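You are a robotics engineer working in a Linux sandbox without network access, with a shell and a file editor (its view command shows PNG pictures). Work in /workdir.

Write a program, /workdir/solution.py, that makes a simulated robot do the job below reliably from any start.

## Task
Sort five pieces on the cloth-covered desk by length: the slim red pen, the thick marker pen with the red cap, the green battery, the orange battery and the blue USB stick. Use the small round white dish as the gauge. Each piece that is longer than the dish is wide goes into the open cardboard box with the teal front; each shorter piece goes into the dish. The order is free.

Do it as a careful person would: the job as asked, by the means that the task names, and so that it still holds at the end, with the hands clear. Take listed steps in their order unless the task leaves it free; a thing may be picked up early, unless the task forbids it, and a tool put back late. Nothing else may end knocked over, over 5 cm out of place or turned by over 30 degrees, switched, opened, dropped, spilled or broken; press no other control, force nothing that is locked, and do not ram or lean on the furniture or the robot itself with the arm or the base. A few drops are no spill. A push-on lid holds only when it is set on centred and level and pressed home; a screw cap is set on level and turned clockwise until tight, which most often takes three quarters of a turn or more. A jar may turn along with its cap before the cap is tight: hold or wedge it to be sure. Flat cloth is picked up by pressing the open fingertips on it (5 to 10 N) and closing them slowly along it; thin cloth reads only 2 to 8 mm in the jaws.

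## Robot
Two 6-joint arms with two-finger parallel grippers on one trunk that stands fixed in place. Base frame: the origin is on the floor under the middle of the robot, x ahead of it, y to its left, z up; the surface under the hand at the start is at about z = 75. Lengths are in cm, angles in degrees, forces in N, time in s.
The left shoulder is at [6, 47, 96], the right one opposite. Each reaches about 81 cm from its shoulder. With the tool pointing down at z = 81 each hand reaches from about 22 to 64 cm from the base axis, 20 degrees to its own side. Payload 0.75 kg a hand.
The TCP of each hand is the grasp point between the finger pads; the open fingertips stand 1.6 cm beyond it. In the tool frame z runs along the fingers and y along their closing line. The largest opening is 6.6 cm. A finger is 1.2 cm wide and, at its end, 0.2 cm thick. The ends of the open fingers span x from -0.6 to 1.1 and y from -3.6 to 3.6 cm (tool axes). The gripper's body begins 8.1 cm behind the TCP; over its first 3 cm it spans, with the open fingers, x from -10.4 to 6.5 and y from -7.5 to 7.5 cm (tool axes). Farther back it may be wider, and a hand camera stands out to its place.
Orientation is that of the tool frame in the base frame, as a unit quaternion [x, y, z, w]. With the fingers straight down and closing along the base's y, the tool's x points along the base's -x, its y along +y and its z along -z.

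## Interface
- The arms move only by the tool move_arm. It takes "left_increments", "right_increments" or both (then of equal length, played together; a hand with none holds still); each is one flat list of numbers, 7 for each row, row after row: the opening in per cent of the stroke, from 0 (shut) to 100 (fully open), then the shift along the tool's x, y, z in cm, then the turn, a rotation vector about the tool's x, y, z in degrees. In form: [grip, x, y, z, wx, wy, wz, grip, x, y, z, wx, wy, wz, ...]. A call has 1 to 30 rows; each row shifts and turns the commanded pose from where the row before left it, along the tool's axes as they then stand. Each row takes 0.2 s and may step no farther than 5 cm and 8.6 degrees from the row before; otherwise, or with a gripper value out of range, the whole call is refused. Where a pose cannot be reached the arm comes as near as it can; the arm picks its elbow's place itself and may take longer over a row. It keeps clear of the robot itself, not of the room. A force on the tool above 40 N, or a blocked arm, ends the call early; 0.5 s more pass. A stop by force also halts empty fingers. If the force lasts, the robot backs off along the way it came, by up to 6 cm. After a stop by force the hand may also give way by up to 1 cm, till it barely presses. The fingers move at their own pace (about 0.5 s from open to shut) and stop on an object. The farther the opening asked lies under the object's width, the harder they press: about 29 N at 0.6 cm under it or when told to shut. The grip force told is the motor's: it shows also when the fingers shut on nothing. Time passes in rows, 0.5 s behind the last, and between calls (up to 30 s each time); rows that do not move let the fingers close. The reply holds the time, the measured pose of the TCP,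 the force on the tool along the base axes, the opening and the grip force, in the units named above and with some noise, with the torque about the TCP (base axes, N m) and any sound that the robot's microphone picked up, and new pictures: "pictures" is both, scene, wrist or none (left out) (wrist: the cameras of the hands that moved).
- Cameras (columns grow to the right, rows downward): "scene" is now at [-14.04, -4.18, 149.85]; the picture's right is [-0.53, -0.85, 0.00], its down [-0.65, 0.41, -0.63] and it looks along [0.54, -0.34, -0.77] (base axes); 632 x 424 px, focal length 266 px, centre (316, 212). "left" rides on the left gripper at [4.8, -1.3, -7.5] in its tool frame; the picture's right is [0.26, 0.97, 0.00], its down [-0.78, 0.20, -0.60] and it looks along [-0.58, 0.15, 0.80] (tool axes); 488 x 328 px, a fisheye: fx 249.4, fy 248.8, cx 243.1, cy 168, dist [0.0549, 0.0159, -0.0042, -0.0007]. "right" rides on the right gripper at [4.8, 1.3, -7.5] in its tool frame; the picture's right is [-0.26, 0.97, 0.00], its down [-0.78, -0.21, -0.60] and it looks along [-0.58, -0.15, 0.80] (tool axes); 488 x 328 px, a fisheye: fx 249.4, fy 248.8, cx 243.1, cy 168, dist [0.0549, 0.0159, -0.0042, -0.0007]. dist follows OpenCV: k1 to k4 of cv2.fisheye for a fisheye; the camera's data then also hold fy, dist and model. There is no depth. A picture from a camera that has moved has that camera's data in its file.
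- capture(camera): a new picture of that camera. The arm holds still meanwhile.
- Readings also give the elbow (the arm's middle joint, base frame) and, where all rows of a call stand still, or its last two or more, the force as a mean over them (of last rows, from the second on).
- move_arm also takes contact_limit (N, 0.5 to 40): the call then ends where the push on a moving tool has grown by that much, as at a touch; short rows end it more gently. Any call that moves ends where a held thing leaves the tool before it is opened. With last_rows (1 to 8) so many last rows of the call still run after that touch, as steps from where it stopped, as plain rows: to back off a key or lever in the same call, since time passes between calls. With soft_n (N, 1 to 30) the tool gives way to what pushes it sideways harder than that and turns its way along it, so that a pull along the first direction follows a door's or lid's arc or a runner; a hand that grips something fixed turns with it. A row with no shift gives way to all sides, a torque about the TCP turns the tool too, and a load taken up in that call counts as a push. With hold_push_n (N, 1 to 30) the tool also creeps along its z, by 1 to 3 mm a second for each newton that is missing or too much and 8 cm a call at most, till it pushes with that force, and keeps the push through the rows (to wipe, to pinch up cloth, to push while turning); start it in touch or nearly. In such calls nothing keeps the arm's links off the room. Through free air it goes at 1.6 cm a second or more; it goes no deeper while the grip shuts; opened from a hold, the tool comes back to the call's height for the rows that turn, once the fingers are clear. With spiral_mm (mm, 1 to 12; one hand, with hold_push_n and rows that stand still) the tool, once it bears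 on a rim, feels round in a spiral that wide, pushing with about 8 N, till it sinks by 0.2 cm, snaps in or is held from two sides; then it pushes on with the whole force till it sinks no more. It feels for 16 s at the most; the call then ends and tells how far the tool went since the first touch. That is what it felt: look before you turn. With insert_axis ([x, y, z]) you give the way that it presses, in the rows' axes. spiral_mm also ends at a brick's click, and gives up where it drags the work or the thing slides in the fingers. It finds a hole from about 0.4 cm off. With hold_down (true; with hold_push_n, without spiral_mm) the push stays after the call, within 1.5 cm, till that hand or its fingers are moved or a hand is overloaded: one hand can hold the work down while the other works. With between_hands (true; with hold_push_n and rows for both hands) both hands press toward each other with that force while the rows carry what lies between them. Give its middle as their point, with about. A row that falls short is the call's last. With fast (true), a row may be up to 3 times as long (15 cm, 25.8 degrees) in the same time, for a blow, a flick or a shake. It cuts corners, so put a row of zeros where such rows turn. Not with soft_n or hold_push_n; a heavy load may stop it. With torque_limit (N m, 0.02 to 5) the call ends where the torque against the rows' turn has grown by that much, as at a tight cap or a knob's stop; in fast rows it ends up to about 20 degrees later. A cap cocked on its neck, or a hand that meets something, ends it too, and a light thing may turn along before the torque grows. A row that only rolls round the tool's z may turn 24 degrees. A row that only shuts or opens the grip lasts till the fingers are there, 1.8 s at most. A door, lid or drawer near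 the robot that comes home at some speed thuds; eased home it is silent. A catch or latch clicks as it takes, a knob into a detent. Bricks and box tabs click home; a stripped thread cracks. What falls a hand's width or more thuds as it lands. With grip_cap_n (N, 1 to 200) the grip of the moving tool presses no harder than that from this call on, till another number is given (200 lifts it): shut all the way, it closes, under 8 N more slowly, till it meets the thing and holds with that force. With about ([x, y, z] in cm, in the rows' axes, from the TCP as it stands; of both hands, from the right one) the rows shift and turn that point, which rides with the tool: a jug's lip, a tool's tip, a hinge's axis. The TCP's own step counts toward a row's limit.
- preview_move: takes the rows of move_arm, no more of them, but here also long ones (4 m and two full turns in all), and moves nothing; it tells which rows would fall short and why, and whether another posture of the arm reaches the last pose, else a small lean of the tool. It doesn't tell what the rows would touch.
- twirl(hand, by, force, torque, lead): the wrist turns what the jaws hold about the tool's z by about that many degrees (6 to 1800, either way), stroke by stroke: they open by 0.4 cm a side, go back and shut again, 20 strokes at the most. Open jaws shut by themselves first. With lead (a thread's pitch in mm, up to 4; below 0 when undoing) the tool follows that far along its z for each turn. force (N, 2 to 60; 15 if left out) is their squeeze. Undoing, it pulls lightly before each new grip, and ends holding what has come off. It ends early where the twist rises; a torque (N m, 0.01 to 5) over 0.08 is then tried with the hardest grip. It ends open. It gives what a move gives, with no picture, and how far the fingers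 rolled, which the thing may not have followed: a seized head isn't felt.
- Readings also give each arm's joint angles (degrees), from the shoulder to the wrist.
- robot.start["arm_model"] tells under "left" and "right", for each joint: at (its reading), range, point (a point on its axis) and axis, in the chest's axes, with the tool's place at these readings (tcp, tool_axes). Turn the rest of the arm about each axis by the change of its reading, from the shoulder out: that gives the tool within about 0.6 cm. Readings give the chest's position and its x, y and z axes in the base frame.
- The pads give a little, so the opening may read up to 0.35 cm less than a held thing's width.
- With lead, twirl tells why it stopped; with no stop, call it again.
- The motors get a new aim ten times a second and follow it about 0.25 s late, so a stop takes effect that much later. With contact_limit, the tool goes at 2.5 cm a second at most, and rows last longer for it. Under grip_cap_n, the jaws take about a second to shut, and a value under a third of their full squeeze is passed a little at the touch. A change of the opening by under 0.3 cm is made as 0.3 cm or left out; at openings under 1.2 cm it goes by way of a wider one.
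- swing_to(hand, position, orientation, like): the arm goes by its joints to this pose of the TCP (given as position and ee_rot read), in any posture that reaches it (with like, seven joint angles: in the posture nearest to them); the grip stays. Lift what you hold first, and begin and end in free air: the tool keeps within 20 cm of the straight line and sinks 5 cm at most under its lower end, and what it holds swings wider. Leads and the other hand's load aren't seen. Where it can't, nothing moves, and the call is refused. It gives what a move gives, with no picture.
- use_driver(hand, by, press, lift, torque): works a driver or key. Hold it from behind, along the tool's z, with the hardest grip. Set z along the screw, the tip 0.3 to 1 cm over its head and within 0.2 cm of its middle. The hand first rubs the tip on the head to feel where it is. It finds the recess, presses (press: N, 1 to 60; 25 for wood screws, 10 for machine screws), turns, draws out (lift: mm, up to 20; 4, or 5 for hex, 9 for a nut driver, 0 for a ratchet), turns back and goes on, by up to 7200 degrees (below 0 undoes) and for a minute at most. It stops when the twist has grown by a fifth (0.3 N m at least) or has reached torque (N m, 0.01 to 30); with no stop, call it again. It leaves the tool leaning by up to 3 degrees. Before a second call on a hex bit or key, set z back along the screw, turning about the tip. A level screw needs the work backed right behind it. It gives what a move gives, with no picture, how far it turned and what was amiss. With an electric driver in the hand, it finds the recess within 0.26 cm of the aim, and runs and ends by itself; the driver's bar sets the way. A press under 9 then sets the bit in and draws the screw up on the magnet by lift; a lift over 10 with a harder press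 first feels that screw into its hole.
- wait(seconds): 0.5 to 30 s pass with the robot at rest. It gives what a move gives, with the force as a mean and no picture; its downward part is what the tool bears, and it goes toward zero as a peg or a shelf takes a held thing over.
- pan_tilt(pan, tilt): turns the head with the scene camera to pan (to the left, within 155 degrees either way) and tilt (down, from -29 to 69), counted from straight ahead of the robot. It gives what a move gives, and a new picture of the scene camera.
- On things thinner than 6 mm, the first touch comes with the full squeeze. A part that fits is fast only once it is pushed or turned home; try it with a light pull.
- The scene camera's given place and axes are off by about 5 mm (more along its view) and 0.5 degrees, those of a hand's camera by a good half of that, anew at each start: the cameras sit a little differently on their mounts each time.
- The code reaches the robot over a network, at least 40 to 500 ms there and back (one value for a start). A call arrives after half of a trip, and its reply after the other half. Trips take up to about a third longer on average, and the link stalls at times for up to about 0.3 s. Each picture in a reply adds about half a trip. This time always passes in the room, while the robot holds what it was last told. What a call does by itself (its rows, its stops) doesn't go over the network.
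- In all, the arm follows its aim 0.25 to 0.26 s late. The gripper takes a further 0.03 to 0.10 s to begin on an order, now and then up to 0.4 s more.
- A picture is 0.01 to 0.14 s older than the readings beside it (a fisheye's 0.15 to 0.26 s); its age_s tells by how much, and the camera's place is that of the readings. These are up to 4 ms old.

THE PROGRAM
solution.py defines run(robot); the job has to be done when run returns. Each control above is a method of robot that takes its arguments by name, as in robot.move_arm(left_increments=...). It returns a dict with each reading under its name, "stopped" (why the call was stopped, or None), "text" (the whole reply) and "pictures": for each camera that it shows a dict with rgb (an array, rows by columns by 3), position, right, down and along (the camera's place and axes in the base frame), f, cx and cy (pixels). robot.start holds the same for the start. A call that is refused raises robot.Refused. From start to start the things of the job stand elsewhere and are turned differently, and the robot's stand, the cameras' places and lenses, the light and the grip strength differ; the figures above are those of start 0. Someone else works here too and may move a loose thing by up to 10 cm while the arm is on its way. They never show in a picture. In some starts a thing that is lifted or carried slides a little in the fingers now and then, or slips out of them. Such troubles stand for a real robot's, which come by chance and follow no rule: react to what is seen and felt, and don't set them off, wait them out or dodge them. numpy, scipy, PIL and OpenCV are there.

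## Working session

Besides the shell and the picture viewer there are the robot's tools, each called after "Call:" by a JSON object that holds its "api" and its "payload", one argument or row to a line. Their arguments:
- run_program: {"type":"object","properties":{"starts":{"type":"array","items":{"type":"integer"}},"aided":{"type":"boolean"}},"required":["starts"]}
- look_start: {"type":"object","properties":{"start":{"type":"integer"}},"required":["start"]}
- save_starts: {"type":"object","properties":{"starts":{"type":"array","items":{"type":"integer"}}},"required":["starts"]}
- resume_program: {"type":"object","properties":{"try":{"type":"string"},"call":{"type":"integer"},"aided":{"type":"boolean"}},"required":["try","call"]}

Start 0 reads:
time_s: 0.0
left_position: [30.02, 47.01, 115.8]
left_ee_rot: [0.001, 1.0, -0.001, -0.004]
left_ft_force: [-0.1, 0.6, 0.9]
left_ft_torque: [-0.04, -0.03, -0.03]
left_width: 6.6
left_finger_force: 0.0
left_joint angles: [-0.1, -19.3, 0.0, 90.9, 0.1, 108.9, -0.2]
left_elbow: [1.71, 46.99, 126.3]
right_position: [31.47, -27.59, 114.96]
right_ee_rot: [-0.001, 1.0, -0.002, -0.003]
right_ft_force: [0.1, 0.4, 0.1]
right_ft_torque: [-0.03, 0.05, 0.04]
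right_width: 6.6
right_finger_force: 0.0
right_joint angles: [37.3, -4.7, 0.0, 78.2, 0.1, 107.0, 37.2]
right_elbow: [8.7, -44.9, 126.4]
chest position: [-0.01, -0.01, 95.99]
chest axes: [[1.0, -0.0002, 0.0], [0.0002, 1.0, 0.0], [0.0, 0.0, 1.0]]
head pan, tilt: [-32.1, 50.7]
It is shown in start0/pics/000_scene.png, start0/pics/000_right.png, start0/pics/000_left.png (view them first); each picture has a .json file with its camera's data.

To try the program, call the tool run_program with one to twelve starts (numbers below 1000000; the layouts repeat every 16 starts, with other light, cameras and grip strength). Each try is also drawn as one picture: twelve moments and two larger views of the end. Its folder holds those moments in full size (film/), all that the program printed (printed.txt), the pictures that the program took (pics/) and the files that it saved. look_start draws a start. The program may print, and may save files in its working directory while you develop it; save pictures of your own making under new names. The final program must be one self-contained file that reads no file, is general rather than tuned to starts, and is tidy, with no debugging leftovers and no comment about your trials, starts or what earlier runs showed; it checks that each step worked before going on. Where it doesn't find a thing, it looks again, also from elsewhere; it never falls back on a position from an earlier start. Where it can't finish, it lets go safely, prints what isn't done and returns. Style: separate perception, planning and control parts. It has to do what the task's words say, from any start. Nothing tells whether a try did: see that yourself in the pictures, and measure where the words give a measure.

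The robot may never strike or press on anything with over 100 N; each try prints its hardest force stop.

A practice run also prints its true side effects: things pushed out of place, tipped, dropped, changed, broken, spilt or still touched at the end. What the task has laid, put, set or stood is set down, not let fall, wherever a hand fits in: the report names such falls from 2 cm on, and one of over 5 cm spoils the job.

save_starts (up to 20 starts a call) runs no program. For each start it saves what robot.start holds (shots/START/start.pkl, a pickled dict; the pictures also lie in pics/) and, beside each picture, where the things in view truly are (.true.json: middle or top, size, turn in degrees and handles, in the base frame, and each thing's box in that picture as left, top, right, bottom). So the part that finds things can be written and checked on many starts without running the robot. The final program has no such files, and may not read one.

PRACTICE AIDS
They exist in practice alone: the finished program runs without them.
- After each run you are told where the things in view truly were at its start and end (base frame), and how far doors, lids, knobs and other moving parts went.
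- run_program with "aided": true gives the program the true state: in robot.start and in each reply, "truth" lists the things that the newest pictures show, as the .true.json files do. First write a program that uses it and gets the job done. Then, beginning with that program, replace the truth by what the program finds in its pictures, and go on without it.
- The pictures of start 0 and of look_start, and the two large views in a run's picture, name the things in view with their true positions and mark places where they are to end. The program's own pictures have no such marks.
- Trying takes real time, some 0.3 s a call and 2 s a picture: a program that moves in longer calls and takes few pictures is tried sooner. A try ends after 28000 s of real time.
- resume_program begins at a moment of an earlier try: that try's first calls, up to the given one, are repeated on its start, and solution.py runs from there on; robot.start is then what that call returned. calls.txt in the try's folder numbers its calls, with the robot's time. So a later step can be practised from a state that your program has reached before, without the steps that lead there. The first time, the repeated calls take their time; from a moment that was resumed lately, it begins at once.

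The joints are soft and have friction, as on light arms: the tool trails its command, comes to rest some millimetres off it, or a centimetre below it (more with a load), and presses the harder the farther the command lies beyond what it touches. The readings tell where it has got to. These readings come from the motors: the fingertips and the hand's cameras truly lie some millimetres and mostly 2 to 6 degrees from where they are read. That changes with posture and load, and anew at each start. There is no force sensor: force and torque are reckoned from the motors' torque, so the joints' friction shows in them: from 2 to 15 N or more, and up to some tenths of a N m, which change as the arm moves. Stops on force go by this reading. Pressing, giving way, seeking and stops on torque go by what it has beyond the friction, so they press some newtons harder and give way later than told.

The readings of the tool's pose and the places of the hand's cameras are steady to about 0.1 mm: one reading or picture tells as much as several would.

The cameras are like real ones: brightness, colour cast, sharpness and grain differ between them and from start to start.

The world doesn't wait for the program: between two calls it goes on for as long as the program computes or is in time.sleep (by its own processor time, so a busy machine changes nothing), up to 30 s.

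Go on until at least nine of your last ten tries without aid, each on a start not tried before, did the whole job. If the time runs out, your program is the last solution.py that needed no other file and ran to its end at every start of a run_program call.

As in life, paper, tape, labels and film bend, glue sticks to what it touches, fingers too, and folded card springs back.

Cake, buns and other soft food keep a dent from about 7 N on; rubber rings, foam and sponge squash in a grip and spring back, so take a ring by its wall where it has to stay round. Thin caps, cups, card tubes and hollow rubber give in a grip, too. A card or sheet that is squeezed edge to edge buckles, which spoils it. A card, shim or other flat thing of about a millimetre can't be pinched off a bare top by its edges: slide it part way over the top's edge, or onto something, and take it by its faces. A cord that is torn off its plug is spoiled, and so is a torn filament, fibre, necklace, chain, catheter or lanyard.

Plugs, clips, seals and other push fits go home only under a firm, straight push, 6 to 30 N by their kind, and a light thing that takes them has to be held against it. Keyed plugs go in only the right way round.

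```bash
cd /workdir && ls -laR . | head -50 && cat start0/pics/*.json; nproc; free -g; python3 -c "import cv2, numpy, scipy; print(cv2.__version__, numpy.__version__, scipy.__version__)"; pip list 2>/dev/null
```

```text
.:
total 16
drwxr-xr-x  4 agent agent 4096 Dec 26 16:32 .
drwxr-xr-x 22 root  root  4096 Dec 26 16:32 ..
drwxr-xr-x  2 agent agent 4096 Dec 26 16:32 pics
drwxr-xr-x  3 agent agent 4096 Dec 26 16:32 start0

./pics:
total 8
drwxr-xr-x 2 agent agent 4096 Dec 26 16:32 .
drwxr-xr-x 4 agent agent 4096 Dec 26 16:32 ..

./start0:
total 12
drwxr-xr-x 3 agent agent 4096 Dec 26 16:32 .
drwxr-xr-x 4 agent agent 4096 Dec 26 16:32 ..
drwxr-xr-x 2 agent agent 4096 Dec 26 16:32 pics

./start0/pics:
total 888
drwxr-xr-x 2 agent agent   4096 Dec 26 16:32 .
drwxr-xr-x 3 agent agent   4096 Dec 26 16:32 ..
-rw-r--r-- 1 agent agent    272 Jan  1  1970 000_left.json
-rw-r--r-- 1 agent agent 219792 Jan  1  1970 000_left.png
-rw-r--r-- 1 agent agent    275 Jan  1  1970 000_right.json
-rw-r--r-- 1 agent agent 240855 Jan  1  1970 000_right.png
-rw-r--r-- 1 agent agent    195 Jan  1  1970 000_scene.json
-rw-r--r-- 1 agent agent 422590 Jan  1  1970 000_scene.png
{"position": [25.19, 45.81, 123.29], "right": [-0.2535, 0.9674, -0.0007], "down": [0.78, 0.2049, 0.5913], "along": [0.5721, 0.1494, -0.8065], "f": 249.4, "cx": 243.1, "cy": 168.0, "fy": 248.8, "dist": [0.0549, 0.0159, -0.0042, -0.0007], "model": "fisheye", "age_s": 0.208}{"position": [26.71, -26.25, 122.45], "right": [0.2554, 0.9668, -0.006], "down": [0.7795, -0.2023, 0.5927], "along": [0.5718, -0.1561, -0.8053], "f": 249.4, "cx": 243.1, "cy": 168.0, "fy": 248.8, "dist": [0.0549, 0.0159, -0.0042, -0.0007], "model": "fisheye", "age_s": 0.191}{"position": [-14.04, -4.18, 149.85], "right": [-0.532, -0.8467, 0.0], "down": [-0.6548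, 0.4114, -0.634], "along": [0.5368, -0.3373, -0.7734], "f": 265.7, "cx": 316.0, "cy": 212.0, "age_s": 0.05}2
               total        used        free      shared  buff/cache   available
Mem:               3           0           3           0           0           3
Swap:              0           0           0
4.12.0 2.3.5 1.16.1
```

View /workdir/start0/pics/000_scene.png

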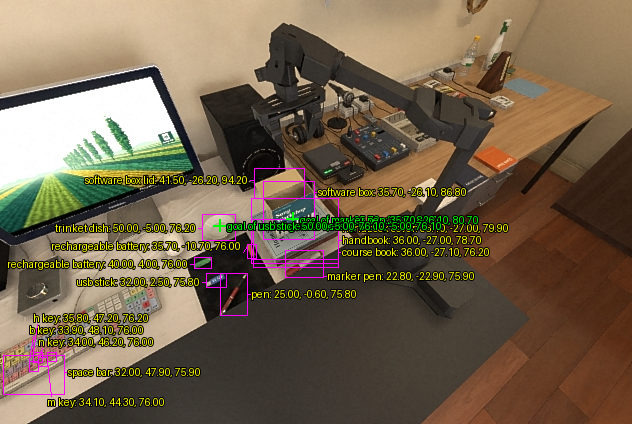

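View /workdir/start0/pics/000_right.png

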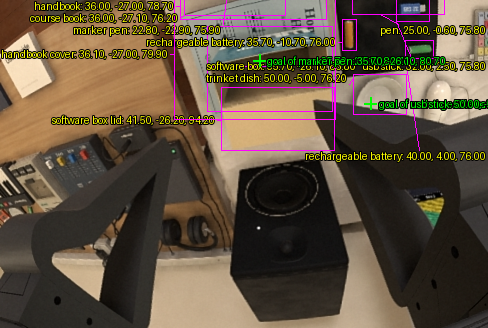

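View /workdir/start0/pics/000_left.png

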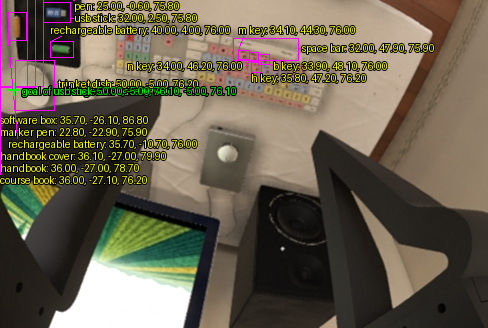

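Call:
{"api": "save_starts", "payload": {
  "starts": [0,1,2,3,4,5,6,7,8,9,10,11,12,13,14,15]
}}

```text
shots/0: start.pkl, pics/000_scene.true.json, pics/000_right.true.json, pics/000_left.true.json
shots/1: start.pkl, pics/000_scene.true.json, pics/000_right.true.json, pics/000_left.true.json
shots/2: start.pkl, pics/000_scene.true.json, pics/000_right.true.json, pics/000_left.true.json
shots/3: start.pkl, pics/000_scene.true.json, pics/000_right.true.json, pics/000_left.true.json
shots/4: start.pkl, pics/000_scene.true.json, pics/000_right.true.json, pics/000_left.true.json
shots/5: start.pkl, pics/000_scene.true.json, pics/000_right.true.json, pics/000_left.true.json
shots/6: start.pkl, pics/000_scene.true.json, pics/000_right.true.json, pics/000_left.true.json
shots/7: start.pkl, pics/000_scene.true.json, pics/000_right.true.json, pics/000_left.true.json
shots/8: start.pkl, pics/000_scene.true.json, pics/000_right.true.json, pics/000_left.true.json
shots/9: start.pkl, pics/000_scene.true.json, pics/000_right.true.json, pics/000_left.true.json
shots/10: start.pkl, pics/000_scene.true.json, pics/000_right.true.json, pics/000_left.true.json
shots/11: start.pkl, pics/000_scene.true.json, pics/000_right.true.json, pics/000_left.true.json
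shots/12: start.pkl, pics/000_scene.true.json, pics/000_right.true.json, pics/000_left.true.json
shots/13: start.pkl, pics/000_scene.true.json, pics/000_right.true.json, pics/000_left.true.json
shots/14: start.pkl, pics/000_scene.true.json, pics/000_right.true.json, pics/000_left.true.json
shots/15: start.pkl, pics/000_scene.true.json, pics/000_right.true.json, pics/000_left.true.json
```

```bash
cd /workdir && ls shots/0 shots/0/pics && cat shots/0/pics/000_scene.true.json && python3 -c "
import pickle, pprint
s=pickle.load(open('shots/0/start.pkl','rb'))
for k,v in s.items():
    if k=='pictures':
        for c,p in v.items():
            print(c,{a:(b if a!='rgb' else b.shape) for a,b in p.items()})
    else:
        print(k, ':', v)
"; python3 --version; which gcc g++ cc
```

```text
shots/0:
pics
start.pkl

shots/0/pics:
000_left.json
000_left.png
000_left.true.json
000_right.json
000_right.png
000_right.true.json
000_scene.json
000_scene.png
000_scene.true.json
{"time_s": 0.0, "things": [{"name": "pen", "centre": [25.0, -0.6, 75.8], "size": [14.2, 1.2, 1.0], "yaw": -55.0, "tilt": 0, "foot_top_z": [75.3, 76.3], "box": [220, 273, 247, 315]}, {"name": "software box", "centre": [35.7, -26.1, 86.8], "size": [13.9, 5.8, 13.7], "yaw": -90.0, "tilt": 0, "foot_top_z": [80.0, 93.7], "box": [263, 181, 314, 239]}, {"name": "marker pen", "centre": [22.8, -22.9, 75.9], "size": [13.5, 2.0, 1.8], "yaw": 94.0, "tilt": 0, "foot_top_z": [75.0, 76.8], "box": [285, 250, 323, 277]}, {"name": "rechargeable battery", "centre": [40.0, 4.0, 76.0], "size": [5.0, 1.4, 1.4], "yaw": -90.0, "tilt": 0, "foot_top_z": [75.3, 76.7], "box": [194, 257, 211, 268]}, {"name": "trinket dish", "centre": [50.0, -5.0, 76.2], "size": [11.0, 11.0, 2.4], "yaw": -90.0, "tilt": 0, "foot_top_z": [75.0, 77.4], "box":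 [202, 214, 235, 240]}, {"name": "rechargeable battery", "centre": [35.7, -10.7, 76.0], "size": [5.0, 1.4, 1.4], "yaw": 177.0, "tilt": 0, "foot_top_z": [75.3, 76.7], "box": [247, 244, 256, 258]}, {"name": "usb stick", "centre": [32.0, 2.5, 75.8], "size": [1.9, 1.0, 5.4], "yaw": 0.0, "tilt": 90, "foot_top_z": [75.3, 76.3], "box": [206, 273, 226, 287]}, {"name": "software box lid", "centre": [41.5, -26.2, 94.2], "handles": [[44.3, -26.2, 94.7]], "moves": "turns", "axis": [0.01, 1.0, 0.0], "pivot": [38.6, -26.1, 93.7], "now": 170.0, "shut_open": [0.0, 170.0], "box": [254, 168, 304, 198]}, {"name": "handbook cover", "centre": [36.1, -27.0, 79.9], "handles": [[45.8, -27.1, 79.9]], "moves": "turns", "axis": [-0.01, -1.0, 0.0], "pivot": [26.5, -26.9, 79.9], "now": -0.0, "shut_open": [0.0, 175.0], "box": [251, 198, 338, 259]}, {"name": "handbook", "centre": [36.0, -27.0, 78.7], "size": [23.1, 19.4, 2.5], "yaw": -91.0, "tilt": 0, "foot_top_z": [77.5, 80.0], "box": [251, 219, 338, 263]}, {"name": "course book", "centre": [36.0, -27.1, 76.2], "size": [23.1, 19.4, 2.5], "yaw": -91.0, "tilt": 0, "foot_top_z": [75.0, 77.5], "box": [253, 224, 338, 267]}, {"name": "n key", "centre": [34.0, 46.2, 76.0], "handles": [[34.0, 46.2, 76.2]], "moves": "slides", "axis": [0.09, 0.0, -1.0], "now": -0.0, "shut_open": [0.0, 0.2], "box": [38, 357, 47, 366]}, {"name": "b key", "centre": [33.9, 48.1, 76.0], "handles": [[33.9, 48.0, 76.2]], "moves": "slides", "axis": [0.09, 0.0, -1.0], "now": -0.0, "shut_open": [0.0, 0.2], "box": [29, 361, 38, 371]}, {"name": "space bar", "centre": [32.0, 47.9, 75.9], "handles": [[32.0, 47.9, 76.0]], "moves": "slides", "axis": [0.09, 0.0, -1.0], "now": -0.0, "shut_open": [0.0, 0.2], "box": [3, 355, 64, 394]}, {"name": "h key", "centre": [35.8, 47.2, 76.2], "handles": [[35.8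, 47.2, 76.3]], "moves": "slides", "axis": [0.09, 0.0, -1.0], "now": -0.0, "shut_open": [0.0, 0.2], "box": [33, 352, 42, 362]}, {"name": "m key", "centre": [34.1, 44.3, 76.0], "handles": [[34.1, 44.3, 76.2]], "moves": "slides", "axis": [0.09, 0.0, -1.0], "now": -0.0, "shut_open": [0.0, 0.2], "box": [47, 352, 56, 361]}]}stopped : None
text : time_s: 0.0
left_position: [30.02, 47.01, 115.8]
left_ee_rot: [0.001, 1.0, -0.001, -0.004]
left_ft_force: [-0.1, 0.6, 0.9]
left_ft_torque: [-0.04, -0.03, -0.03]
left_width: 6.6
left_finger_force: 0.0
left_joint angles: [-0.1, -19.3, 0.0, 90.9, 0.1, 108.9, -0.2]
left_elbow: [1.71, 46.99, 126.3]
right_position: [31.47, -27.59, 114.96]
right_ee_rot: [-0.001, 1.0, -0.002, -0.003]
right_ft_force: [0.1, 0.4, 0.1]
right_ft_torque: [-0.03, 0.05, 0.04]
right_width: 6.6
right_finger_force: 0.0
right_joint angles: [37.3, -4.7, 0.0, 78.2, 0.1, 107.0, 37.2]
right_elbow: [8.7, -44.9, 126.4]
chest position: [-0.01, -0.01, 95.99]
chest axes: [[1.0, -0.0002, 0.0], [0.0002, 1.0, 0.0], [0.0, 0.0, 1.0]]
head pan, tilt: [-32.1, 50.7]
time_s : 0.0
left_position : [30.02, 47.01, 115.8]
left_ee_rot : [0.001, 1.0, -0.001, -0.004]
left_ft_force : [-0.1, 0.6, 0.9]
left_ft_torque : [-0.04, -0.03, -0.03]
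left_width : 6.6
left_finger_force : 0.0
left_joint angles : [-0.1, -19.3, 0.0, 90.9, 0.1, 108.9, -0.2]
left_elbow : [1.71, 46.99, 126.3]
right_position : [31.47, -27.59, 114.96]
right_ee_rot : [-0.001, 1.0, -0.002, -0.003]
right_ft_force : [0.1, 0.4, 0.1]
right_ft_torque : [-0.03, 0.05, 0.04]
right_width : 6.6
right_finger_force : 0.0
right_joint angles : [37.3, -4.7, 0.0, 78.2, 0.1, 107.0, 37.2]
right_elbow : [8.7, -44.9, 126.4]
chest position : [-0.01, -0.01, 95.99]
chest axes : [[1.0, -0.0002, 0.0], [0.0002, 1.0, 0.0], [0.0, 0.0, 1.0]]
head pan, tilt : [-32.1, 50.7]
scene {'position': array([-14.04,  -4.18, 149.85]), 'right': array([-0.532 , -0.8467,  0.    ]), 'down': array([-0.6548,  0.4114, -0.634 ]), 'along': array([ 0.5368, -0.3373, -0.7734]), 'f': 265.7, 'cx': 316.0, 'cy': 212.0, 'age_s': 0.05, 'rgb': (424, 632, 3)}
right {'position': array([ 26.71, -26.25, 122.45]), 'right': array([ 0.2554,  0.9668, -0.006 ]), 'down': array([ 0.7795, -0.2023,  0.5927]), 'along': array([ 0.5718, -0.1561, -0.8053]), 'f': 249.4, 'cx': 243.1, 'cy': 168.0, 'fy': 248.8, 'dist': array([ 0.0549,  0.0159, -0.0042, -0.0007]), 'model': 'fisheye', 'age_s': 0.191, 'rgb': (328, 488, 3)}
left {'position': array([ 25.19,  45.81, 123.29]), 'right': array([-2.535e-01,  9.674e-01, -7.000e-04]), 'down': array([0.78  , 0.2049, 0.5913]), 'along': array([ 0.5721,  0.1494, -0.8065]), 'f': 249.4, 'cx': 243.1, 'cy': 168.0, 'fy': 248.8, 'dist': array([ 0.0549,  0.0159, -0.0042, -0.0007]), 'model': 'fisheye', 'age_s': 0.208, 'rgb': (328, 488, 3)}
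arm_model : {'left': {'at': [-0.1, -19.29, 0.0, 90.85, 0.07, 108.89, -0.22], 'range': [[-175.0, 175.0], [-104.0, 70.0], [0.0, 0.0], [2.0, 178.0], [-175.0, 175.0], [-105.0, 126.0], [-175.0, 175.0]], 'point': [[6.0, 47.0, -4.81], [6.0, 47.0, 0.0], [6.0, 47.0, 0.0], [1.71, 46.99, 30.28], [20.68, 47.03, 36.61], [30.17, 47.04, 39.77], [30.09, 47.03, 29.3]], 'axis': [[0.0, 0.0, -1.0], [-0.0018, 1.0, 0.0], [0.0, 0.0, 0.0], [-0.0018, 1.0, 0.0], [-0.9487, -0.0017, -0.3163], [-0.0014, 1.0, -0.0011], [0.008, 0.0012, 1.0]], 'slides': [False, False, False, False, False, False, False], 'tcp': [30.02, 47.02, 19.8], 'tool_axes': [[-1.0, 0.0017, 0.0072], [0.0017, 1.0, -0.0012], [-0.0072, -0.0012, -1.0]]}, 'right': {'at': [37.27, -4.75, 0.0, 78.18, 0.14, 107.05, 37.2], 'range': [[-175.0, 175.0], [-104.0, 70.0], [0.0, 0.0], [2.0, 178.0], [-175.0, 175.0], [-105.0, 126.0], [-175.0, 175.0]], 'point': [[6.0, -47.0, -4.8], [6.0, -47.0, 0.0], [6.0, -47.0, 0.0], [8.75, -44.91, 30.39], [24.0, -33.3, 36.09], [31.63, -27.5, 38.94], [31.54, -27.53, 28.47]], 'axis': [[0.0, 0.0, 1.0], [-0.6056, 0.7958, 0.0], [0.0, 0.0, 0.0], [-0.6056, 0.7958, 0.0], [0.7627, 0.5805, 0.2852], [-0.6062, 0.7953, 0.0024], [-0.0081, -0.0032, -1.0]], 'slides': [False, False, False, False, False, False, False], 'tcp': [31.47, -27.56, 18.97], 'tool_axes': [[-1.0, -0.0011, 0.0073], [-0.0011, 1.0, -0.0032], [-0.0073, -0.0032, -1.0]]}}
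Python 3.13.15which: no gcc in (/usr/local/sbin:/usr/local/bin:/usr/sbin:/usr/bin:/sbin:/bin)
which: no g++ in (/usr/local/sbin:/usr/local/bin:/usr/sbin:/usr/bin:/sbin:/bin)
which: no cc in (/usr/local/sbin:/usr/local/bin:/usr/sbin:/usr/bin:/sbin:/bin)
```

```bash
cd /workdir && mkdir -p v && python3 -c "
from PIL import Image, ImageDraw
for b in range(4):
    im=Image.new('RGB',(632*2,424*2))
    for i in range(4):
        s=b*4+i
        a=Image.open(f'shots/{s}/pics/000_scene.png').convert('RGB')
        ImageDraw.Draw(a).text((5,5),str(s),fill=(255,0,0))
        im.paste(a,((i%2)*632,(i//2)*424))
    im.save(f'v/m{b}.png')
"
```

```text
(no output)
```

View /workdir/v/m0.png

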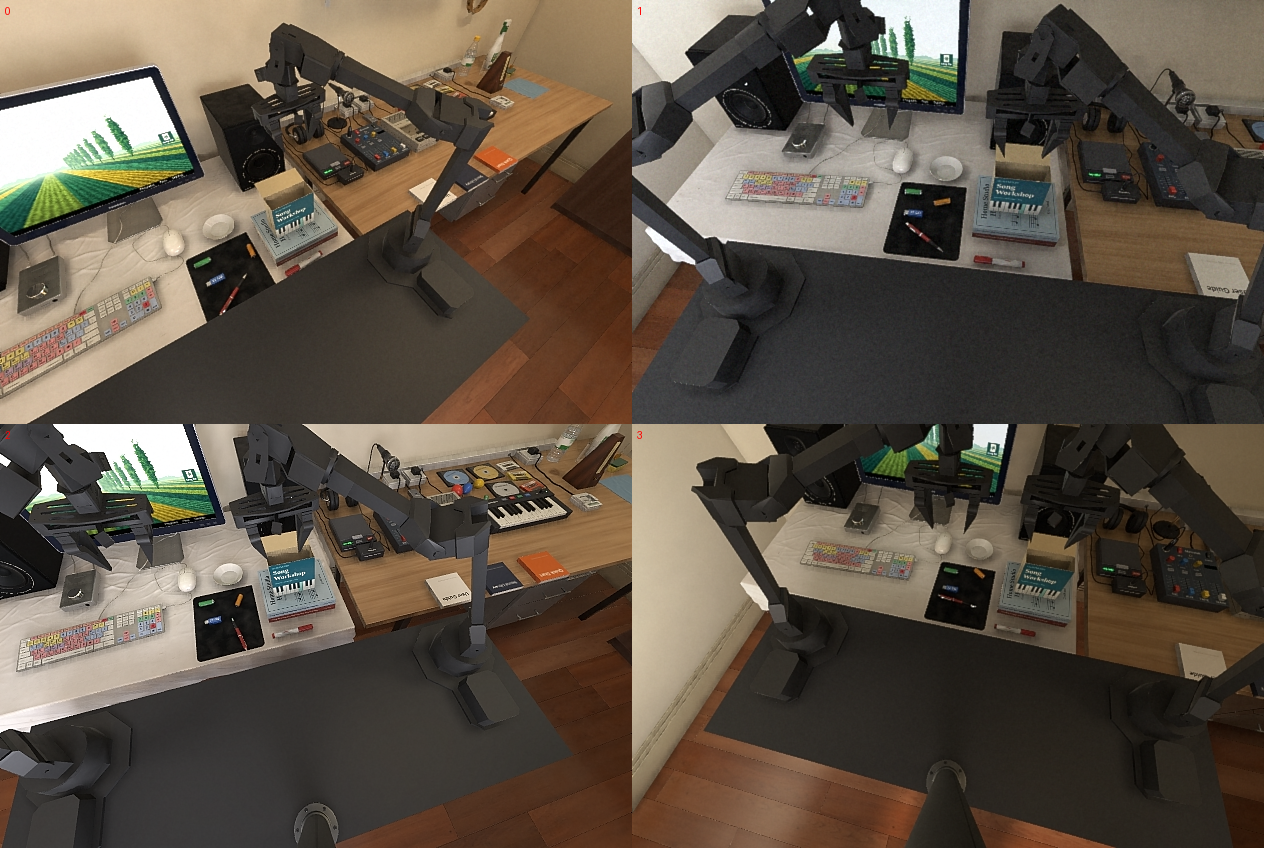

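View /workdir/v/m1.png

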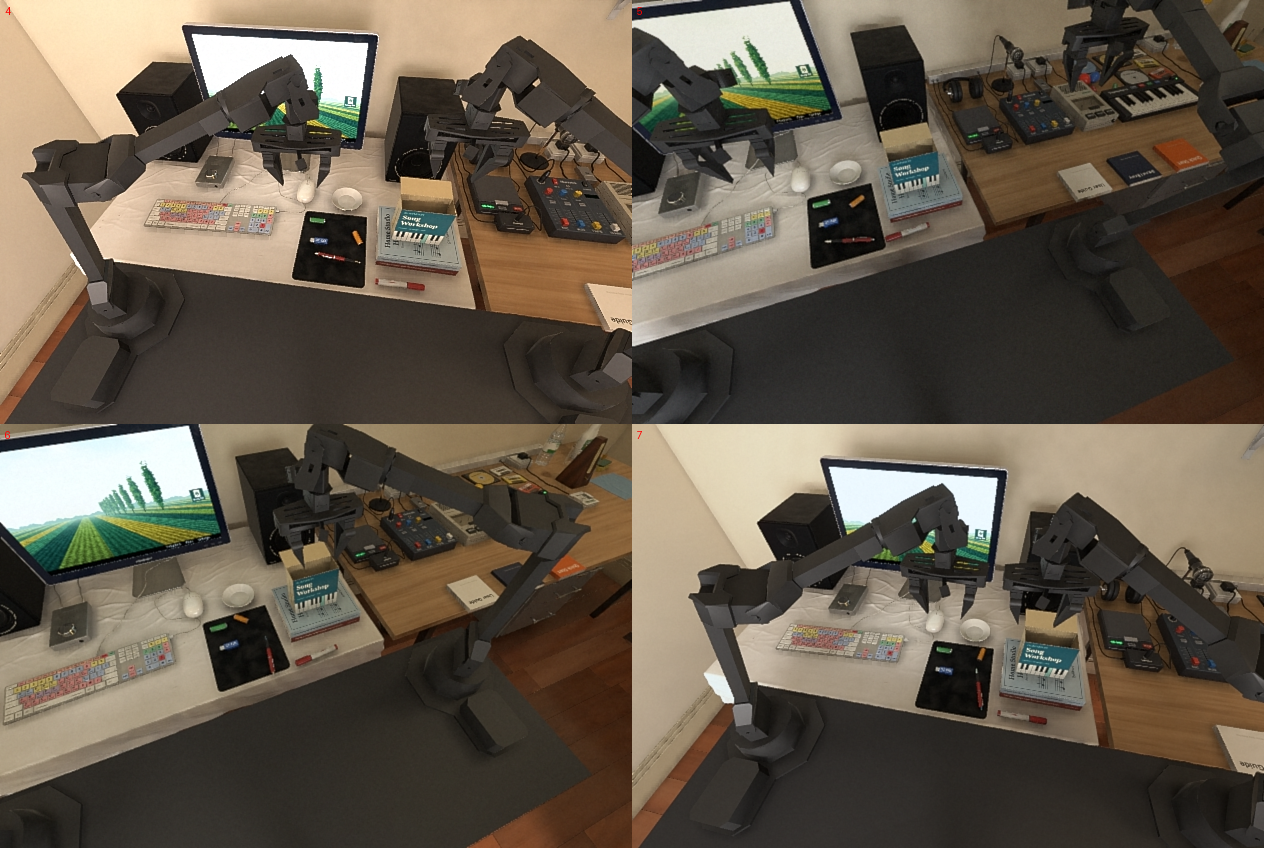

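```bash
cd /workdir && python3 -c "
import json,pickle
for s in range(16):
    st=pickle.load(open(f'shots/{s}/start.pkl','rb'))
    print('---',s, st['right_position'], st['left_position'], st['head pan, tilt'], st['pictures']['scene']['position'], st['pictures']['scene']['f'], st['pictures']['right']['f'],st['chest position'])
    seen={}
    for c in ['scene','right','left']:
        for t in json.load(open(f'shots/{s}/pics/000_{c}.true.json'))['things']:
            if 'key' in t['name'] or 'space' in t['name'] or 'cover' in t['name']: continue
            seen[(t['name'],tuple(t['centre']))]=t
    for k in sorted(seen):
        t=seen[k]
        print('   ',t['name'],t['centre'],t.get('size'),t.get('yaw'),t.get('tilt'),t.get('foot_top_z'), t.get('now',''))
"
```

```text
--- 0 [31.47, -27.59, 114.96] [30.02, 47.01, 115.8] [-32.1, 50.7] [-14.04  -4.18 149.85] 265.7 249.4 [-0.01, -0.01, 95.99]
    course book [36.0, -27.1, 76.2] [23.1, 19.4, 2.5] -91.0 0 [75.0, 77.5] 
    handbook [36.0, -27.0, 78.7] [23.1, 19.4, 2.5] -91.0 0 [77.5, 80.0] 
    marker pen [22.8, -22.9, 75.9] [13.5, 2.0, 1.8] 94.0 0 [75.0, 76.8] 
    pen [25.0, -0.6, 75.8] [14.2, 1.2, 1.0] -55.0 0 [75.3, 76.3] 
    rechargeable battery [35.7, -10.7, 76.0] [5.0, 1.4, 1.4] 177.0 0 [75.3, 76.7] 
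    rechargeable battery [40.0, 4.0, 76.0] [5.0, 1.4, 1.4] -90.0 0 [75.3, 76.7] 
    software box [35.7, -26.1, 86.8] [13.9, 5.8, 13.7] -90.0 0 [80.0, 93.7] 
    software box lid [41.5, -26.2, 94.2] None None None None 170.0
    trinket dish [50.0, -5.0, 76.2] [11.0, 11.0, 2.4] -90.0 0 [75.0, 77.4] 
    usb stick [32.0, 2.5, 75.8] [1.9, 1.0, 5.4] 0.0 90 [75.3, 76.3] 
--- 1 [28.13, -7.16, 112.17] [28.98, 20.44, 115.55] [7.2, 54.7] [-13.31   0.92 149.31] 306.7 249.4 [-0.0, 0.0, 95.99]
    course book [41.0, -12.1, 76.2] [23.1, 19.4, 2.5] -91.0 0 [75.0, 77.5] 
    handbook [41.0, -12.0, 78.7] [23.1, 19.4, 2.5] -91.0 0 [77.5, 80.0] 
    marker pen [24.3, -8.1, 75.9] [13.5, 2.0, 1.8] 91.0 0 [75.0, 76.8] 
    mouse mat [36.3, 13.2, 75.1] [21.2, 26.2, 0.3] -90.0 0 [75.0, 75.3] 
    pen [29.2, 13.0, 75.8] [14.2, 1.2, 1.0] -124.0 0 [75.3, 76.3] 
    rechargeable battery [42.1, 9.6, 76.0] [5.0, 1.4, 1.4] -69.0 0 [75.3, 76.7] 
    rechargeable battery [45.0, 19.0, 76.0] [5.0, 1.4, 1.4] -90.0 0 [75.3, 76.7] 
    software box [40.7, -11.1, 86.8] [13.9, 5.8, 13.7] -90.0 0 [80.0, 93.7] 
    software box lid [46.5, -11.2, 94.2] None None None None 170.0
    trinket dish [55.0, 10.0, 76.2] [11.0, 11.0, 2.4] -90.0 0 [75.0, 77.4] 
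    usb stick [37.0, 17.5, 75.8] [1.9, 1.0, 5.4] 0.0 90 [75.3, 76.3] 
--- 2 [28.21, -6.88, 112.13] [29.16, 20.15, 115.56] [-16.1, 60.1] [-14.14  -1.9  148.63] 261.1 249.4 [0.02, -0.0, 96.01]
    course book [46.0, -12.1, 76.2] [23.1, 19.4, 2.5] -91.0 0 [75.0, 77.5] 
    handbook [46.0, -12.0, 78.7] [23.1, 19.4, 2.5] -91.0 0 [77.5, 80.0] 
    marker pen [30.5, -7.0, 75.9] [13.5, 2.0, 1.8] -90.0 0 [75.0, 76.8] 
    mouse mat [41.3, 13.2, 75.1] [21.2, 26.2, 0.3] -90.0 0 [75.0, 75.3] 
    pen [34.8, 9.8, 75.8] [14.2, 1.2, 1.0] 12.0 0 [75.3, 76.3] 
    rechargeable battery [47.8, 8.1, 76.0] [5.0, 1.4, 1.4] 154.0 0 [75.3, 76.7] 
    rechargeable battery [50.0, 19.0, 76.0] [5.0, 1.4, 1.4] -90.0 0 [75.3, 76.7] 
    software box [45.7, -11.1, 86.8] [13.9, 5.8, 13.7] -90.0 0 [80.0, 93.7] 
    software box lid [51.5, -11.2, 94.2] None None None None 170.0
    trinket dish [60.0, 10.0, 76.2] [11.0, 11.0, 2.4] -90.0 0 [75.0, 77.4] 
    usb stick [42.0, 17.5, 75.8] [1.9, 1.0, 5.4] 0.0 90 [75.3, 76.3] 
--- 3 [27.16, -10.05, 112.22] [26.92, 10.92, 112.2] [13.8, 64.6] [-14.62   1.51 148.12] 242.1 249.4 [-0.02, -0.0, 96.01]
    course book [41.0, -17.1, 76.2] [23.1, 19.4, 2.5] -91.0 0 [75.0, 77.5] 
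    handbook [41.0, -17.0, 78.7] [23.1, 19.4, 2.5] -91.0 0 [77.5, 80.0] 
    marker pen [25.5, -12.0, 75.9] [13.5, 2.0, 1.8] -90.0 0 [75.0, 76.8] 
    mouse mat [36.3, 8.2, 75.1] [21.2, 26.2, 0.3] -90.0 0 [75.0, 75.3] 
    pen [32.3, 9.0, 75.8] [14.2, 1.2, 1.0] -97.0 0 [75.3, 76.3] 
    rechargeable battery [45.0, 14.0, 76.0] [5.0, 1.4, 1.4] -90.0 0 [75.3, 76.7] 
    rechargeable battery [46.2, 3.4, 76.0] [5.0, 1.4, 1.4] 52.0 0 [75.3, 76.7] 
    software box [40.7, -16.1, 86.8] [13.9, 5.8, 13.7] -90.0 0 [80.0, 93.7] 
    software box lid [46.5, -16.2, 94.2] None None None None 170.0
    trinket dish [56.9, 5.6, 76.2] [11.0, 11.0, 2.4] 93.0 0 [75.0, 77.4] 
    usb stick [37.0, 12.5, 75.8] [1.9, 1.0, 5.4] 0.0 90 [75.3, 76.3] 
--- 4 [29.95, -18.89, 114.58] [27.07, 10.58, 112.12] [8.2, 50.0] [-12.86   1.14 149.94] 281.8 249.4 [0.0, -0.0, 95.99]
    course book [41.0, -22.1, 76.2] [23.1, 19.4, 2.5] -91.0 0 [75.0, 77.5] 
    handbook [41.0, -22.0, 78.7] [23.1, 19.4, 2.5] -91.0 0 [77.5, 80.0] 
    marker pen [25.5, -17.0, 75.9] [13.5, 2.0, 1.8] -90.0 0 [75.0, 76.8] 
    mouse mat [36.3, 3.2, 75.1] [21.2, 26.2, 0.3] -90.0 0 [75.0, 75.3] 
    pen [31.6, 0.9, 75.8] [14.2, 1.2, 1.0] -96.0 0 [75.3, 76.3] 
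    rechargeable battery [39.7, -4.5, 76.0] [5.0, 1.4, 1.4] 25.0 0 [75.3, 76.7] 
    rechargeable battery [45.0, 9.0, 76.0] [5.0, 1.4, 1.4] -90.0 0 [75.3, 76.7] 
    software box [40.7, -21.1, 86.8] [13.9, 5.8, 13.7] -90.0 0 [80.0, 93.7] 
    software box lid [46.5, -21.2, 94.2] None None None None 170.0
    trinket dish [55.0, 0.0, 76.2] [11.0, 11.0, 2.4] -90.0 0 [75.0, 77.4] 
    usb stick [37.0, 7.5, 75.8] [1.9, 1.0, 5.4] 0.0 90 [75.3, 76.3] 
--- 5 [30.06, -47.03, 115.85] [29.39, 19.81, 112.25] [-18.4, 55.4] [-13.7   -2.32 149.23] 284.5 249.4 [-0.0, -0.0, 95.98]
    marker pen [31.4, -4.4, 75.9] [13.5, 2.0, 1.8] 95.0 0 [75.0, 76.8] 
    mouse mat [41.3, 13.2, 75.1] [21.2, 26.2, 0.3] -90.0 0 [75.0, 75.3] 
    pen [34.0, 12.2, 75.8] [14.2, 1.2, 1.0] 75.0 0 [75.3, 76.3] 
    rechargeable battery [47.4, 8.2, 76.0] [5.0, 1.4, 1.4] -60.0 0 [75.3, 76.7] 
    rechargeable battery [50.0, 19.0, 76.0] [5.0, 1.4, 1.4] -90.0 0 [75.3, 76.7] 
    software box [45.7, -11.1, 86.8] [13.9, 5.8, 13.7] -90.0 0 [80.0, 93.7] 
    software box lid [51.5, -11.2, 94.2] None None None None 170.0
    trinket dish [60.0, 10.0, 76.2] [11.0, 11.0, 2.4] -90.0 0 [75.0, 77.4] 
    usb stick [42.0, 17.5, 75.8] [1.9, 1.0, 5.4] 0.0 90 [75.3, 76.3] 
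--- 6 [28.71, -20.77, 112.34] [39.68, 46.96, 112.05] [-22.0, 54.2] [-13.75  -2.81 149.37] 295.1 249.4 [-0.0, 0.0, 96.01]
    marker pen [29.1, -20.5, 75.9] [13.5, 2.0, 1.8] 95.0 0 [75.0, 76.8] 
    pen [34.5, -7.9, 75.8] [14.2, 1.2, 1.0] -8.0 0 [75.3, 76.3] 
    rechargeable battery [50.0, 4.0, 76.0] [5.0, 1.4, 1.4] -90.0 0 [75.3, 76.7] 
    rechargeable battery [50.7, -3.5, 76.0] [5.0, 1.4, 1.4] 43.0 0 [75.3, 76.7] 
    software box [45.7, -26.1, 86.8] [13.9, 5.8, 13.7] -90.0 0 [80.0, 93.7] 
    software box lid [51.5, -26.2, 94.2] None None None None 170.0
    trinket dish [60.0, -5.0, 76.2] [11.0, 11.0, 2.4] -90.0 0 [75.0, 77.4] 
    usb stick [42.0, 2.5, 75.8] [1.9, 1.0, 5.4] 0.0 90 [75.3, 76.3] 
--- 7 [27.82, -8.18, 112.14] [27.31, 9.83, 112.17] [11.0, 48.0] [-12.73   1.55 150.22] 278.9 249.4 [0.01, 0.01, 95.99]
    course book [41.0, -17.1, 76.2] [23.1, 19.4, 2.5] -91.0 0 [75.0, 77.5] 
    handbook [41.0, -17.0, 78.7] [23.1, 19.4, 2.5] -91.0 0 [77.5, 80.0] 
    marker pen [25.5, -12.0, 75.9] [13.5, 2.0, 1.8] -90.0 0 [75.0, 76.8] 
    mouse mat [36.3, 8.2, 75.1] [21.2, 26.2, 0.3] -90.0 0 [75.0, 75.3] 
    pen [32.7, 0.8, 75.8] [14.2, 1.2, 1.0] 13.0 0 [75.3, 76.3] 
    rechargeable battery [45.0, 14.0, 76.0] [5.0, 1.4, 1.4] -90.0 0 [75.3, 76.7] 
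    rechargeable battery [45.3, 1.6, 76.0] [5.0, 1.4, 1.4] 169.0 0 [75.3, 76.7] 
    software box [40.7, -16.1, 86.8] [13.9, 5.8, 13.7] -90.0 0 [80.0, 93.7] 
    software box lid [46.5, -16.2, 94.2] None None None None 170.0
    trinket dish [55.0, 5.0, 76.2] [11.0, 11.0, 2.4] -90.0 0 [75.0, 77.4] 
    usb stick [37.0, 12.5, 75.8] [1.9, 1.0, 5.4] 0.0 90 [75.3, 76.3] 
--- 8 [31.56, -27.5, 112.33] [28.27, 6.67, 112.07] [1.8, 46.7] [-12.47   0.25 150.41] 298.2 249.4 [0.0, -0.0, 96.0]
    course book [41.0, -27.1, 76.2] [23.1, 19.4, 2.5] -91.0 0 [75.0, 77.5] 
    handbook [41.0, -27.0, 78.7] [23.1, 19.4, 2.5] -91.0 0 [77.5, 80.0] 
    marker pen [25.5, -22.0, 75.9] [13.5, 2.0, 1.8] -90.0 0 [75.0, 76.8] 
    mouse mat [36.3, -1.8, 75.1] [21.2, 26.2, 0.3] -90.0 0 [75.0, 75.3] 
    pen [32.2, -8.3, 75.8] [14.2, 1.2, 1.0] 136.0 0 [75.3, 76.3] 
    rechargeable battery [43.7, -8.1, 76.0] [5.0, 1.4, 1.4] -14.0 0 [75.3, 76.7] 
    rechargeable battery [45.0, 4.0, 76.0] [5.0, 1.4, 1.4] -90.0 0 [75.3, 76.7] 
    software box [40.7, -26.1, 86.8] [13.9, 5.8, 13.7] -90.0 0 [80.0, 93.7] 
    software box lid [46.5, -26.2, 94.2] None None None None 170.0
    trinket dish [56.4, -5.1, 76.2] [11.0, 11.0, 2.4] -6.0 0 [75.0, 77.4] 
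    usb stick [37.0, 2.5, 75.8] [1.9, 1.0, 5.4] 0.0 90 [75.3, 76.3] 
--- 9 [28.35, -6.41, 112.12] [28.96, 20.43, 112.23] [-5.8, 42.0] [-12.13  -0.87 151.1 ] 297.9 249.4 [0.01, -0.0, 95.99]
    course book [51.0, -12.1, 76.2] [23.1, 19.4, 2.5] -91.0 0 [75.0, 77.5] 
    handbook [51.0, -12.0, 78.7] [23.1, 19.4, 2.5] -91.0 0 [77.5, 80.0] 
    marker pen [36.4, -4.5, 75.9] [13.5, 2.0, 1.8] -107.0 0 [75.0, 76.8] 
    mouse mat [46.3, 13.2, 75.1] [21.2, 26.2, 0.3] -90.0 0 [75.0, 75.3] 
    pen [41.6, 9.6, 75.8] [14.2, 1.2, 1.0] -157.0 0 [75.3, 76.3] 
    rechargeable battery [52.0, 7.8, 76.0] [5.0, 1.4, 1.4] 70.0 0 [75.3, 76.7] 
    rechargeable battery [55.0, 19.0, 76.0] [5.0, 1.4, 1.4] -90.0 0 [75.3, 76.7] 
    software box [50.7, -11.1, 86.8] [13.9, 5.8, 13.7] -90.0 0 [80.0, 93.7] 
    software box lid [56.5, -11.2, 94.2] None None None None 170.0
    trinket dish [65.0, 10.0, 76.2] [11.0, 11.0, 2.4] -90.0 0 [75.0, 77.4] 
    usb stick [47.0, 17.5, 75.8] [1.9, 1.0, 5.4] 0.0 90 [75.3, 76.3] 
--- 10 [27.73, -8.55, 112.22] [30.9, 17.43, 112.24] [-21.5, 60.5] [-14.39  -2.49 148.59] 238.9 249.4 [-0.0, -0.01, 96.01]
    course book [41.0, -17.1, 76.2] [23.1, 19.4, 2.5] -91.0 0 [75.0, 77.5] 
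    handbook [41.0, -17.0, 78.7] [23.1, 19.4, 2.5] -91.0 0 [77.5, 80.0] 
    marker pen [26.4, -11.5, 75.9] [13.5, 2.0, 1.8] 93.0 0 [75.0, 76.8] 
    mouse mat [36.3, 8.2, 75.1] [21.2, 26.2, 0.3] -90.0 0 [75.0, 75.3] 
    pen [29.2, 4.5, 75.8] [14.2, 1.2, 1.0] 75.0 0 [75.3, 76.3] 
    rechargeable battery [39.7, 1.0, 76.0] [5.0, 1.4, 1.4] -69.0 0 [75.3, 76.7] 
    rechargeable battery [45.0, 14.0, 76.0] [5.0, 1.4, 1.4] -90.0 0 [75.3, 76.7] 
    software box [40.7, -16.1, 86.8] [13.9, 5.8, 13.7] -90.0 0 [80.0, 93.7] 
    software box lid [46.5, -16.2, 94.2] None None None None 170.0
    trinket dish [56.8, 4.2, 76.2] [11.0, 11.0, 2.4] -96.0 0 [75.0, 77.4] 
    usb stick [37.0, 12.5, 75.8] [1.9, 1.0, 5.4] 0.0 90 [75.3, 76.3] 
--- 11 [27.28, -9.76, 112.16] [26.29, 12.39, 112.22] [3.2, 62.0] [-14.1    0.37 148.41] 291.7 249.4 [0.01, 0.0, 96.01]
    course book [41.0, -17.1, 76.2] [23.1, 19.4, 2.5] -91.0 0 [75.0, 77.5] 
    handbook [41.0, -17.0, 78.7] [23.1, 19.4, 2.5] -91.0 0 [77.5, 80.0] 
    marker pen [24.3, -10.3, 75.9] [13.5, 2.0, 1.8] -86.0 0 [75.0, 76.8] 
    mouse mat [36.3, 8.2, 75.1] [21.2, 26.2, 0.3] -90.0 0 [75.0, 75.3] 
    pen [30.5, 8.5, 75.8] [14.2, 1.2, 1.0] -79.0 0 [75.3, 76.3] 
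    rechargeable battery [43.5, 7.2, 76.0] [5.0, 1.4, 1.4] 166.0 0 [75.3, 76.7] 
    rechargeable battery [45.0, 14.0, 76.0] [5.0, 1.4, 1.4] -90.0 0 [75.3, 76.7] 
    software box [40.7, -16.1, 86.8] [13.9, 5.8, 13.7] -90.0 0 [80.0, 93.7] 
    software box lid [46.5, -16.2, 94.2] None None None None 170.0
    trinket dish [55.0, 5.0, 76.2] [11.0, 11.0, 2.4] -90.0 0 [75.0, 77.4] 
    usb stick [37.0, 12.5, 75.8] [1.9, 1.0, 5.4] 0.0 90 [75.3, 76.3] 
--- 12 [25.76, -13.26, 112.23] [27.57, 9.03, 112.15] [0.9, 57.8] [-1.3600e+01  1.1000e-01  1.4891e+02] 322.4 249.4 [-0.01, 0.01, 96.01]
    course book [41.0, -22.1, 76.2] [23.1, 19.4, 2.5] -91.0 0 [75.0, 77.5] 
    handbook [41.0, -22.0, 78.7] [23.1, 19.4, 2.5] -91.0 0 [77.5, 80.0] 
    marker pen [26.2, -18.1, 75.9] [13.5, 2.0, 1.8] 71.0 0 [75.0, 76.8] 
    mouse mat [36.3, 3.2, 75.1] [21.2, 26.2, 0.3] -90.0 0 [75.0, 75.3] 
    pen [30.5, 0.2, 75.8] [14.2, 1.2, 1.0] 14.0 0 [75.3, 76.3] 
    rechargeable battery [42.2, -2.1, 76.0] [5.0, 1.4, 1.4] -163.0 0 [75.3, 76.7] 
    rechargeable battery [45.0, 9.0, 76.0] [5.0, 1.4, 1.4] -90.0 0 [75.3, 76.7] 
    software box [40.7, -21.1, 86.8] [13.9, 5.8, 13.7] -90.0 0 [80.0, 93.7] 
    software box lid [46.5, -21.2, 94.2] None None None None 170.0
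    trinket dish [55.0, 0.0, 76.2] [11.0, 11.0, 2.4] -90.0 0 [75.0, 77.4] 
    usb stick [37.0, 7.5, 75.8] [1.9, 1.0, 5.4] 0.0 90 [75.3, 76.3] 
--- 13 [27.88, -8.02, 112.14] [29.78, 19.08, 112.29] [2.5, 39.9] [-11.93   0.39 151.42] 246.4 249.4 [-0.01, -0.01, 95.99]
    course book [51.0, -12.1, 76.2] [23.1, 19.4, 2.5] -91.0 0 [75.0, 77.5] 
    handbook [51.0, -12.0, 78.7] [23.1, 19.4, 2.5] -91.0 0 [77.5, 80.0] 
    marker pen [36.7, -5.2, 75.9] [13.5, 2.0, 1.8] -96.0 0 [75.0, 76.8] 
    mouse mat [46.3, 13.2, 75.1] [21.2, 26.2, 0.3] -90.0 0 [75.0, 75.3] 
    pen [42.4, 12.3, 75.8] [14.2, 1.2, 1.0] 88.0 0 [75.3, 76.3] 
    rechargeable battery [48.8, 5.2, 76.0] [5.0, 1.4, 1.4] -41.0 0 [75.3, 76.7] 
    rechargeable battery [55.0, 19.0, 76.0] [5.0, 1.4, 1.4] -90.0 0 [75.3, 76.7] 
    software box [50.7, -11.1, 86.8] [13.9, 5.8, 13.7] -90.0 0 [80.0, 93.7] 
    software box lid [56.5, -11.2, 94.2] None None None None 170.0
    trinket dish [65.0, 10.0, 76.2] [11.0, 11.0, 2.4] -90.0 0 [75.0, 77.4] 
    usb stick [47.0, 17.5, 75.8] [1.9, 1.0, 5.4] 0.0 90 [75.3, 76.3] 
--- 14 [28.14, -7.21, 112.14] [25.73, 13.36, 115.59] [-14.4, 55.1] [-13.53  -1.84 149.25] 241.3 249.4 [-0.02, -0.01, 96.01]
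    course book [41.0, -12.1, 76.2] [23.1, 19.4, 2.5] -91.0 0 [75.0, 77.5] 
    handbook [41.0, -12.0, 78.7] [23.1, 19.4, 2.5] -91.0 0 [77.5, 80.0] 
    marker pen [25.5, -7.0, 75.9] [13.5, 2.0, 1.8] -90.0 0 [75.0, 76.8] 
    mouse mat [36.3, 13.2, 75.1] [21.2, 26.2, 0.3] -90.0 0 [75.0, 75.3] 
    pen [30.6, 8.9, 75.8] [14.2, 1.2, 1.0] 158.0 0 [75.3, 76.3] 
    rechargeable battery [43.3, 7.3, 76.0] [5.0, 1.4, 1.4] 39.0 0 [75.3, 76.7] 
    rechargeable battery [45.0, 19.0, 76.0] [5.0, 1.4, 1.4] -90.0 0 [75.3, 76.7] 
    software box [40.7, -11.1, 86.8] [13.9, 5.8, 13.7] -90.0 0 [80.0, 93.7] 
    software box lid [46.5, -11.2, 94.2] None None None None 170.0
    trinket dish [56.2, 11.4, 76.2] [11.0, 11.0, 2.4] 172.0 0 [75.0, 77.4] 
    usb stick [37.0, 17.5, 75.8] [1.9, 1.0, 5.4] 0.0 90 [75.3, 76.3] 
--- 15 [26.67, -11.44, 114.48] [25.88, 13.09, 112.18] [-13.2, 61.4] [-14.2   -1.52 148.48] 243.1 249.4 [-0.02, 0.0, 95.98]
    course book [36.0, -17.1, 76.2] [23.1, 19.4, 2.5] -91.0 0 [75.0, 77.5] 
    handbook [36.0, -17.0, 78.7] [23.1, 19.4, 2.5] -91.0 0 [77.5, 80.0] 
    marker pen [20.5, -12.0, 75.9] [13.5, 2.0, 1.8] -90.0 0 [75.0, 76.8] 
    mouse mat [31.3, 8.2, 75.1] [21.2, 26.2, 0.3] -90.0 0 [75.0, 75.3] 
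    pen [26.6, 7.5, 75.8] [14.2, 1.2, 1.0] -73.0 0 [75.3, 76.3] 
    rechargeable battery [35.5, 0.1, 76.0] [5.0, 1.4, 1.4] -96.0 0 [75.3, 76.7] 
    rechargeable battery [40.0, 14.0, 76.0] [5.0, 1.4, 1.4] -90.0 0 [75.3, 76.7] 
    software box [35.7, -16.1, 86.8] [13.9, 5.8, 13.7] -90.0 0 [80.0, 93.7] 
    software box lid [41.5, -16.2, 94.2] None None None None 170.0
    trinket dish [50.0, 5.0, 76.2] [11.0, 11.0, 2.4] -90.0 0 [75.0, 77.4] 
    usb stick [32.0, 12.5, 75.8] [1.9, 1.0, 5.4] 0.0 90 [75.3, 76.3] 
```

```bash
cd /workdir && python3 -c "
from PIL import Image
a=Image.open('shots/12/pics/000_scene.png').convert('RGB')
a.crop((220,0,560,300)).resize((1190,1050),Image.BICUBIC).save('v/a.png')
im=Image.new('RGB',(488*2,328*2))
for i,(s,c) in enumerate([(12,'right'),(12,'left'),(9,'right'),(9,'left')]):
    im.paste(Image.open(f'shots/{s}/pics/000_{c}.png').convert('RGB'),((i%2)*488,(i//2)*328))
im.resize((1464,984),Image.BICUBIC).save('v/b.png')
"
```

```text
(no output)
```

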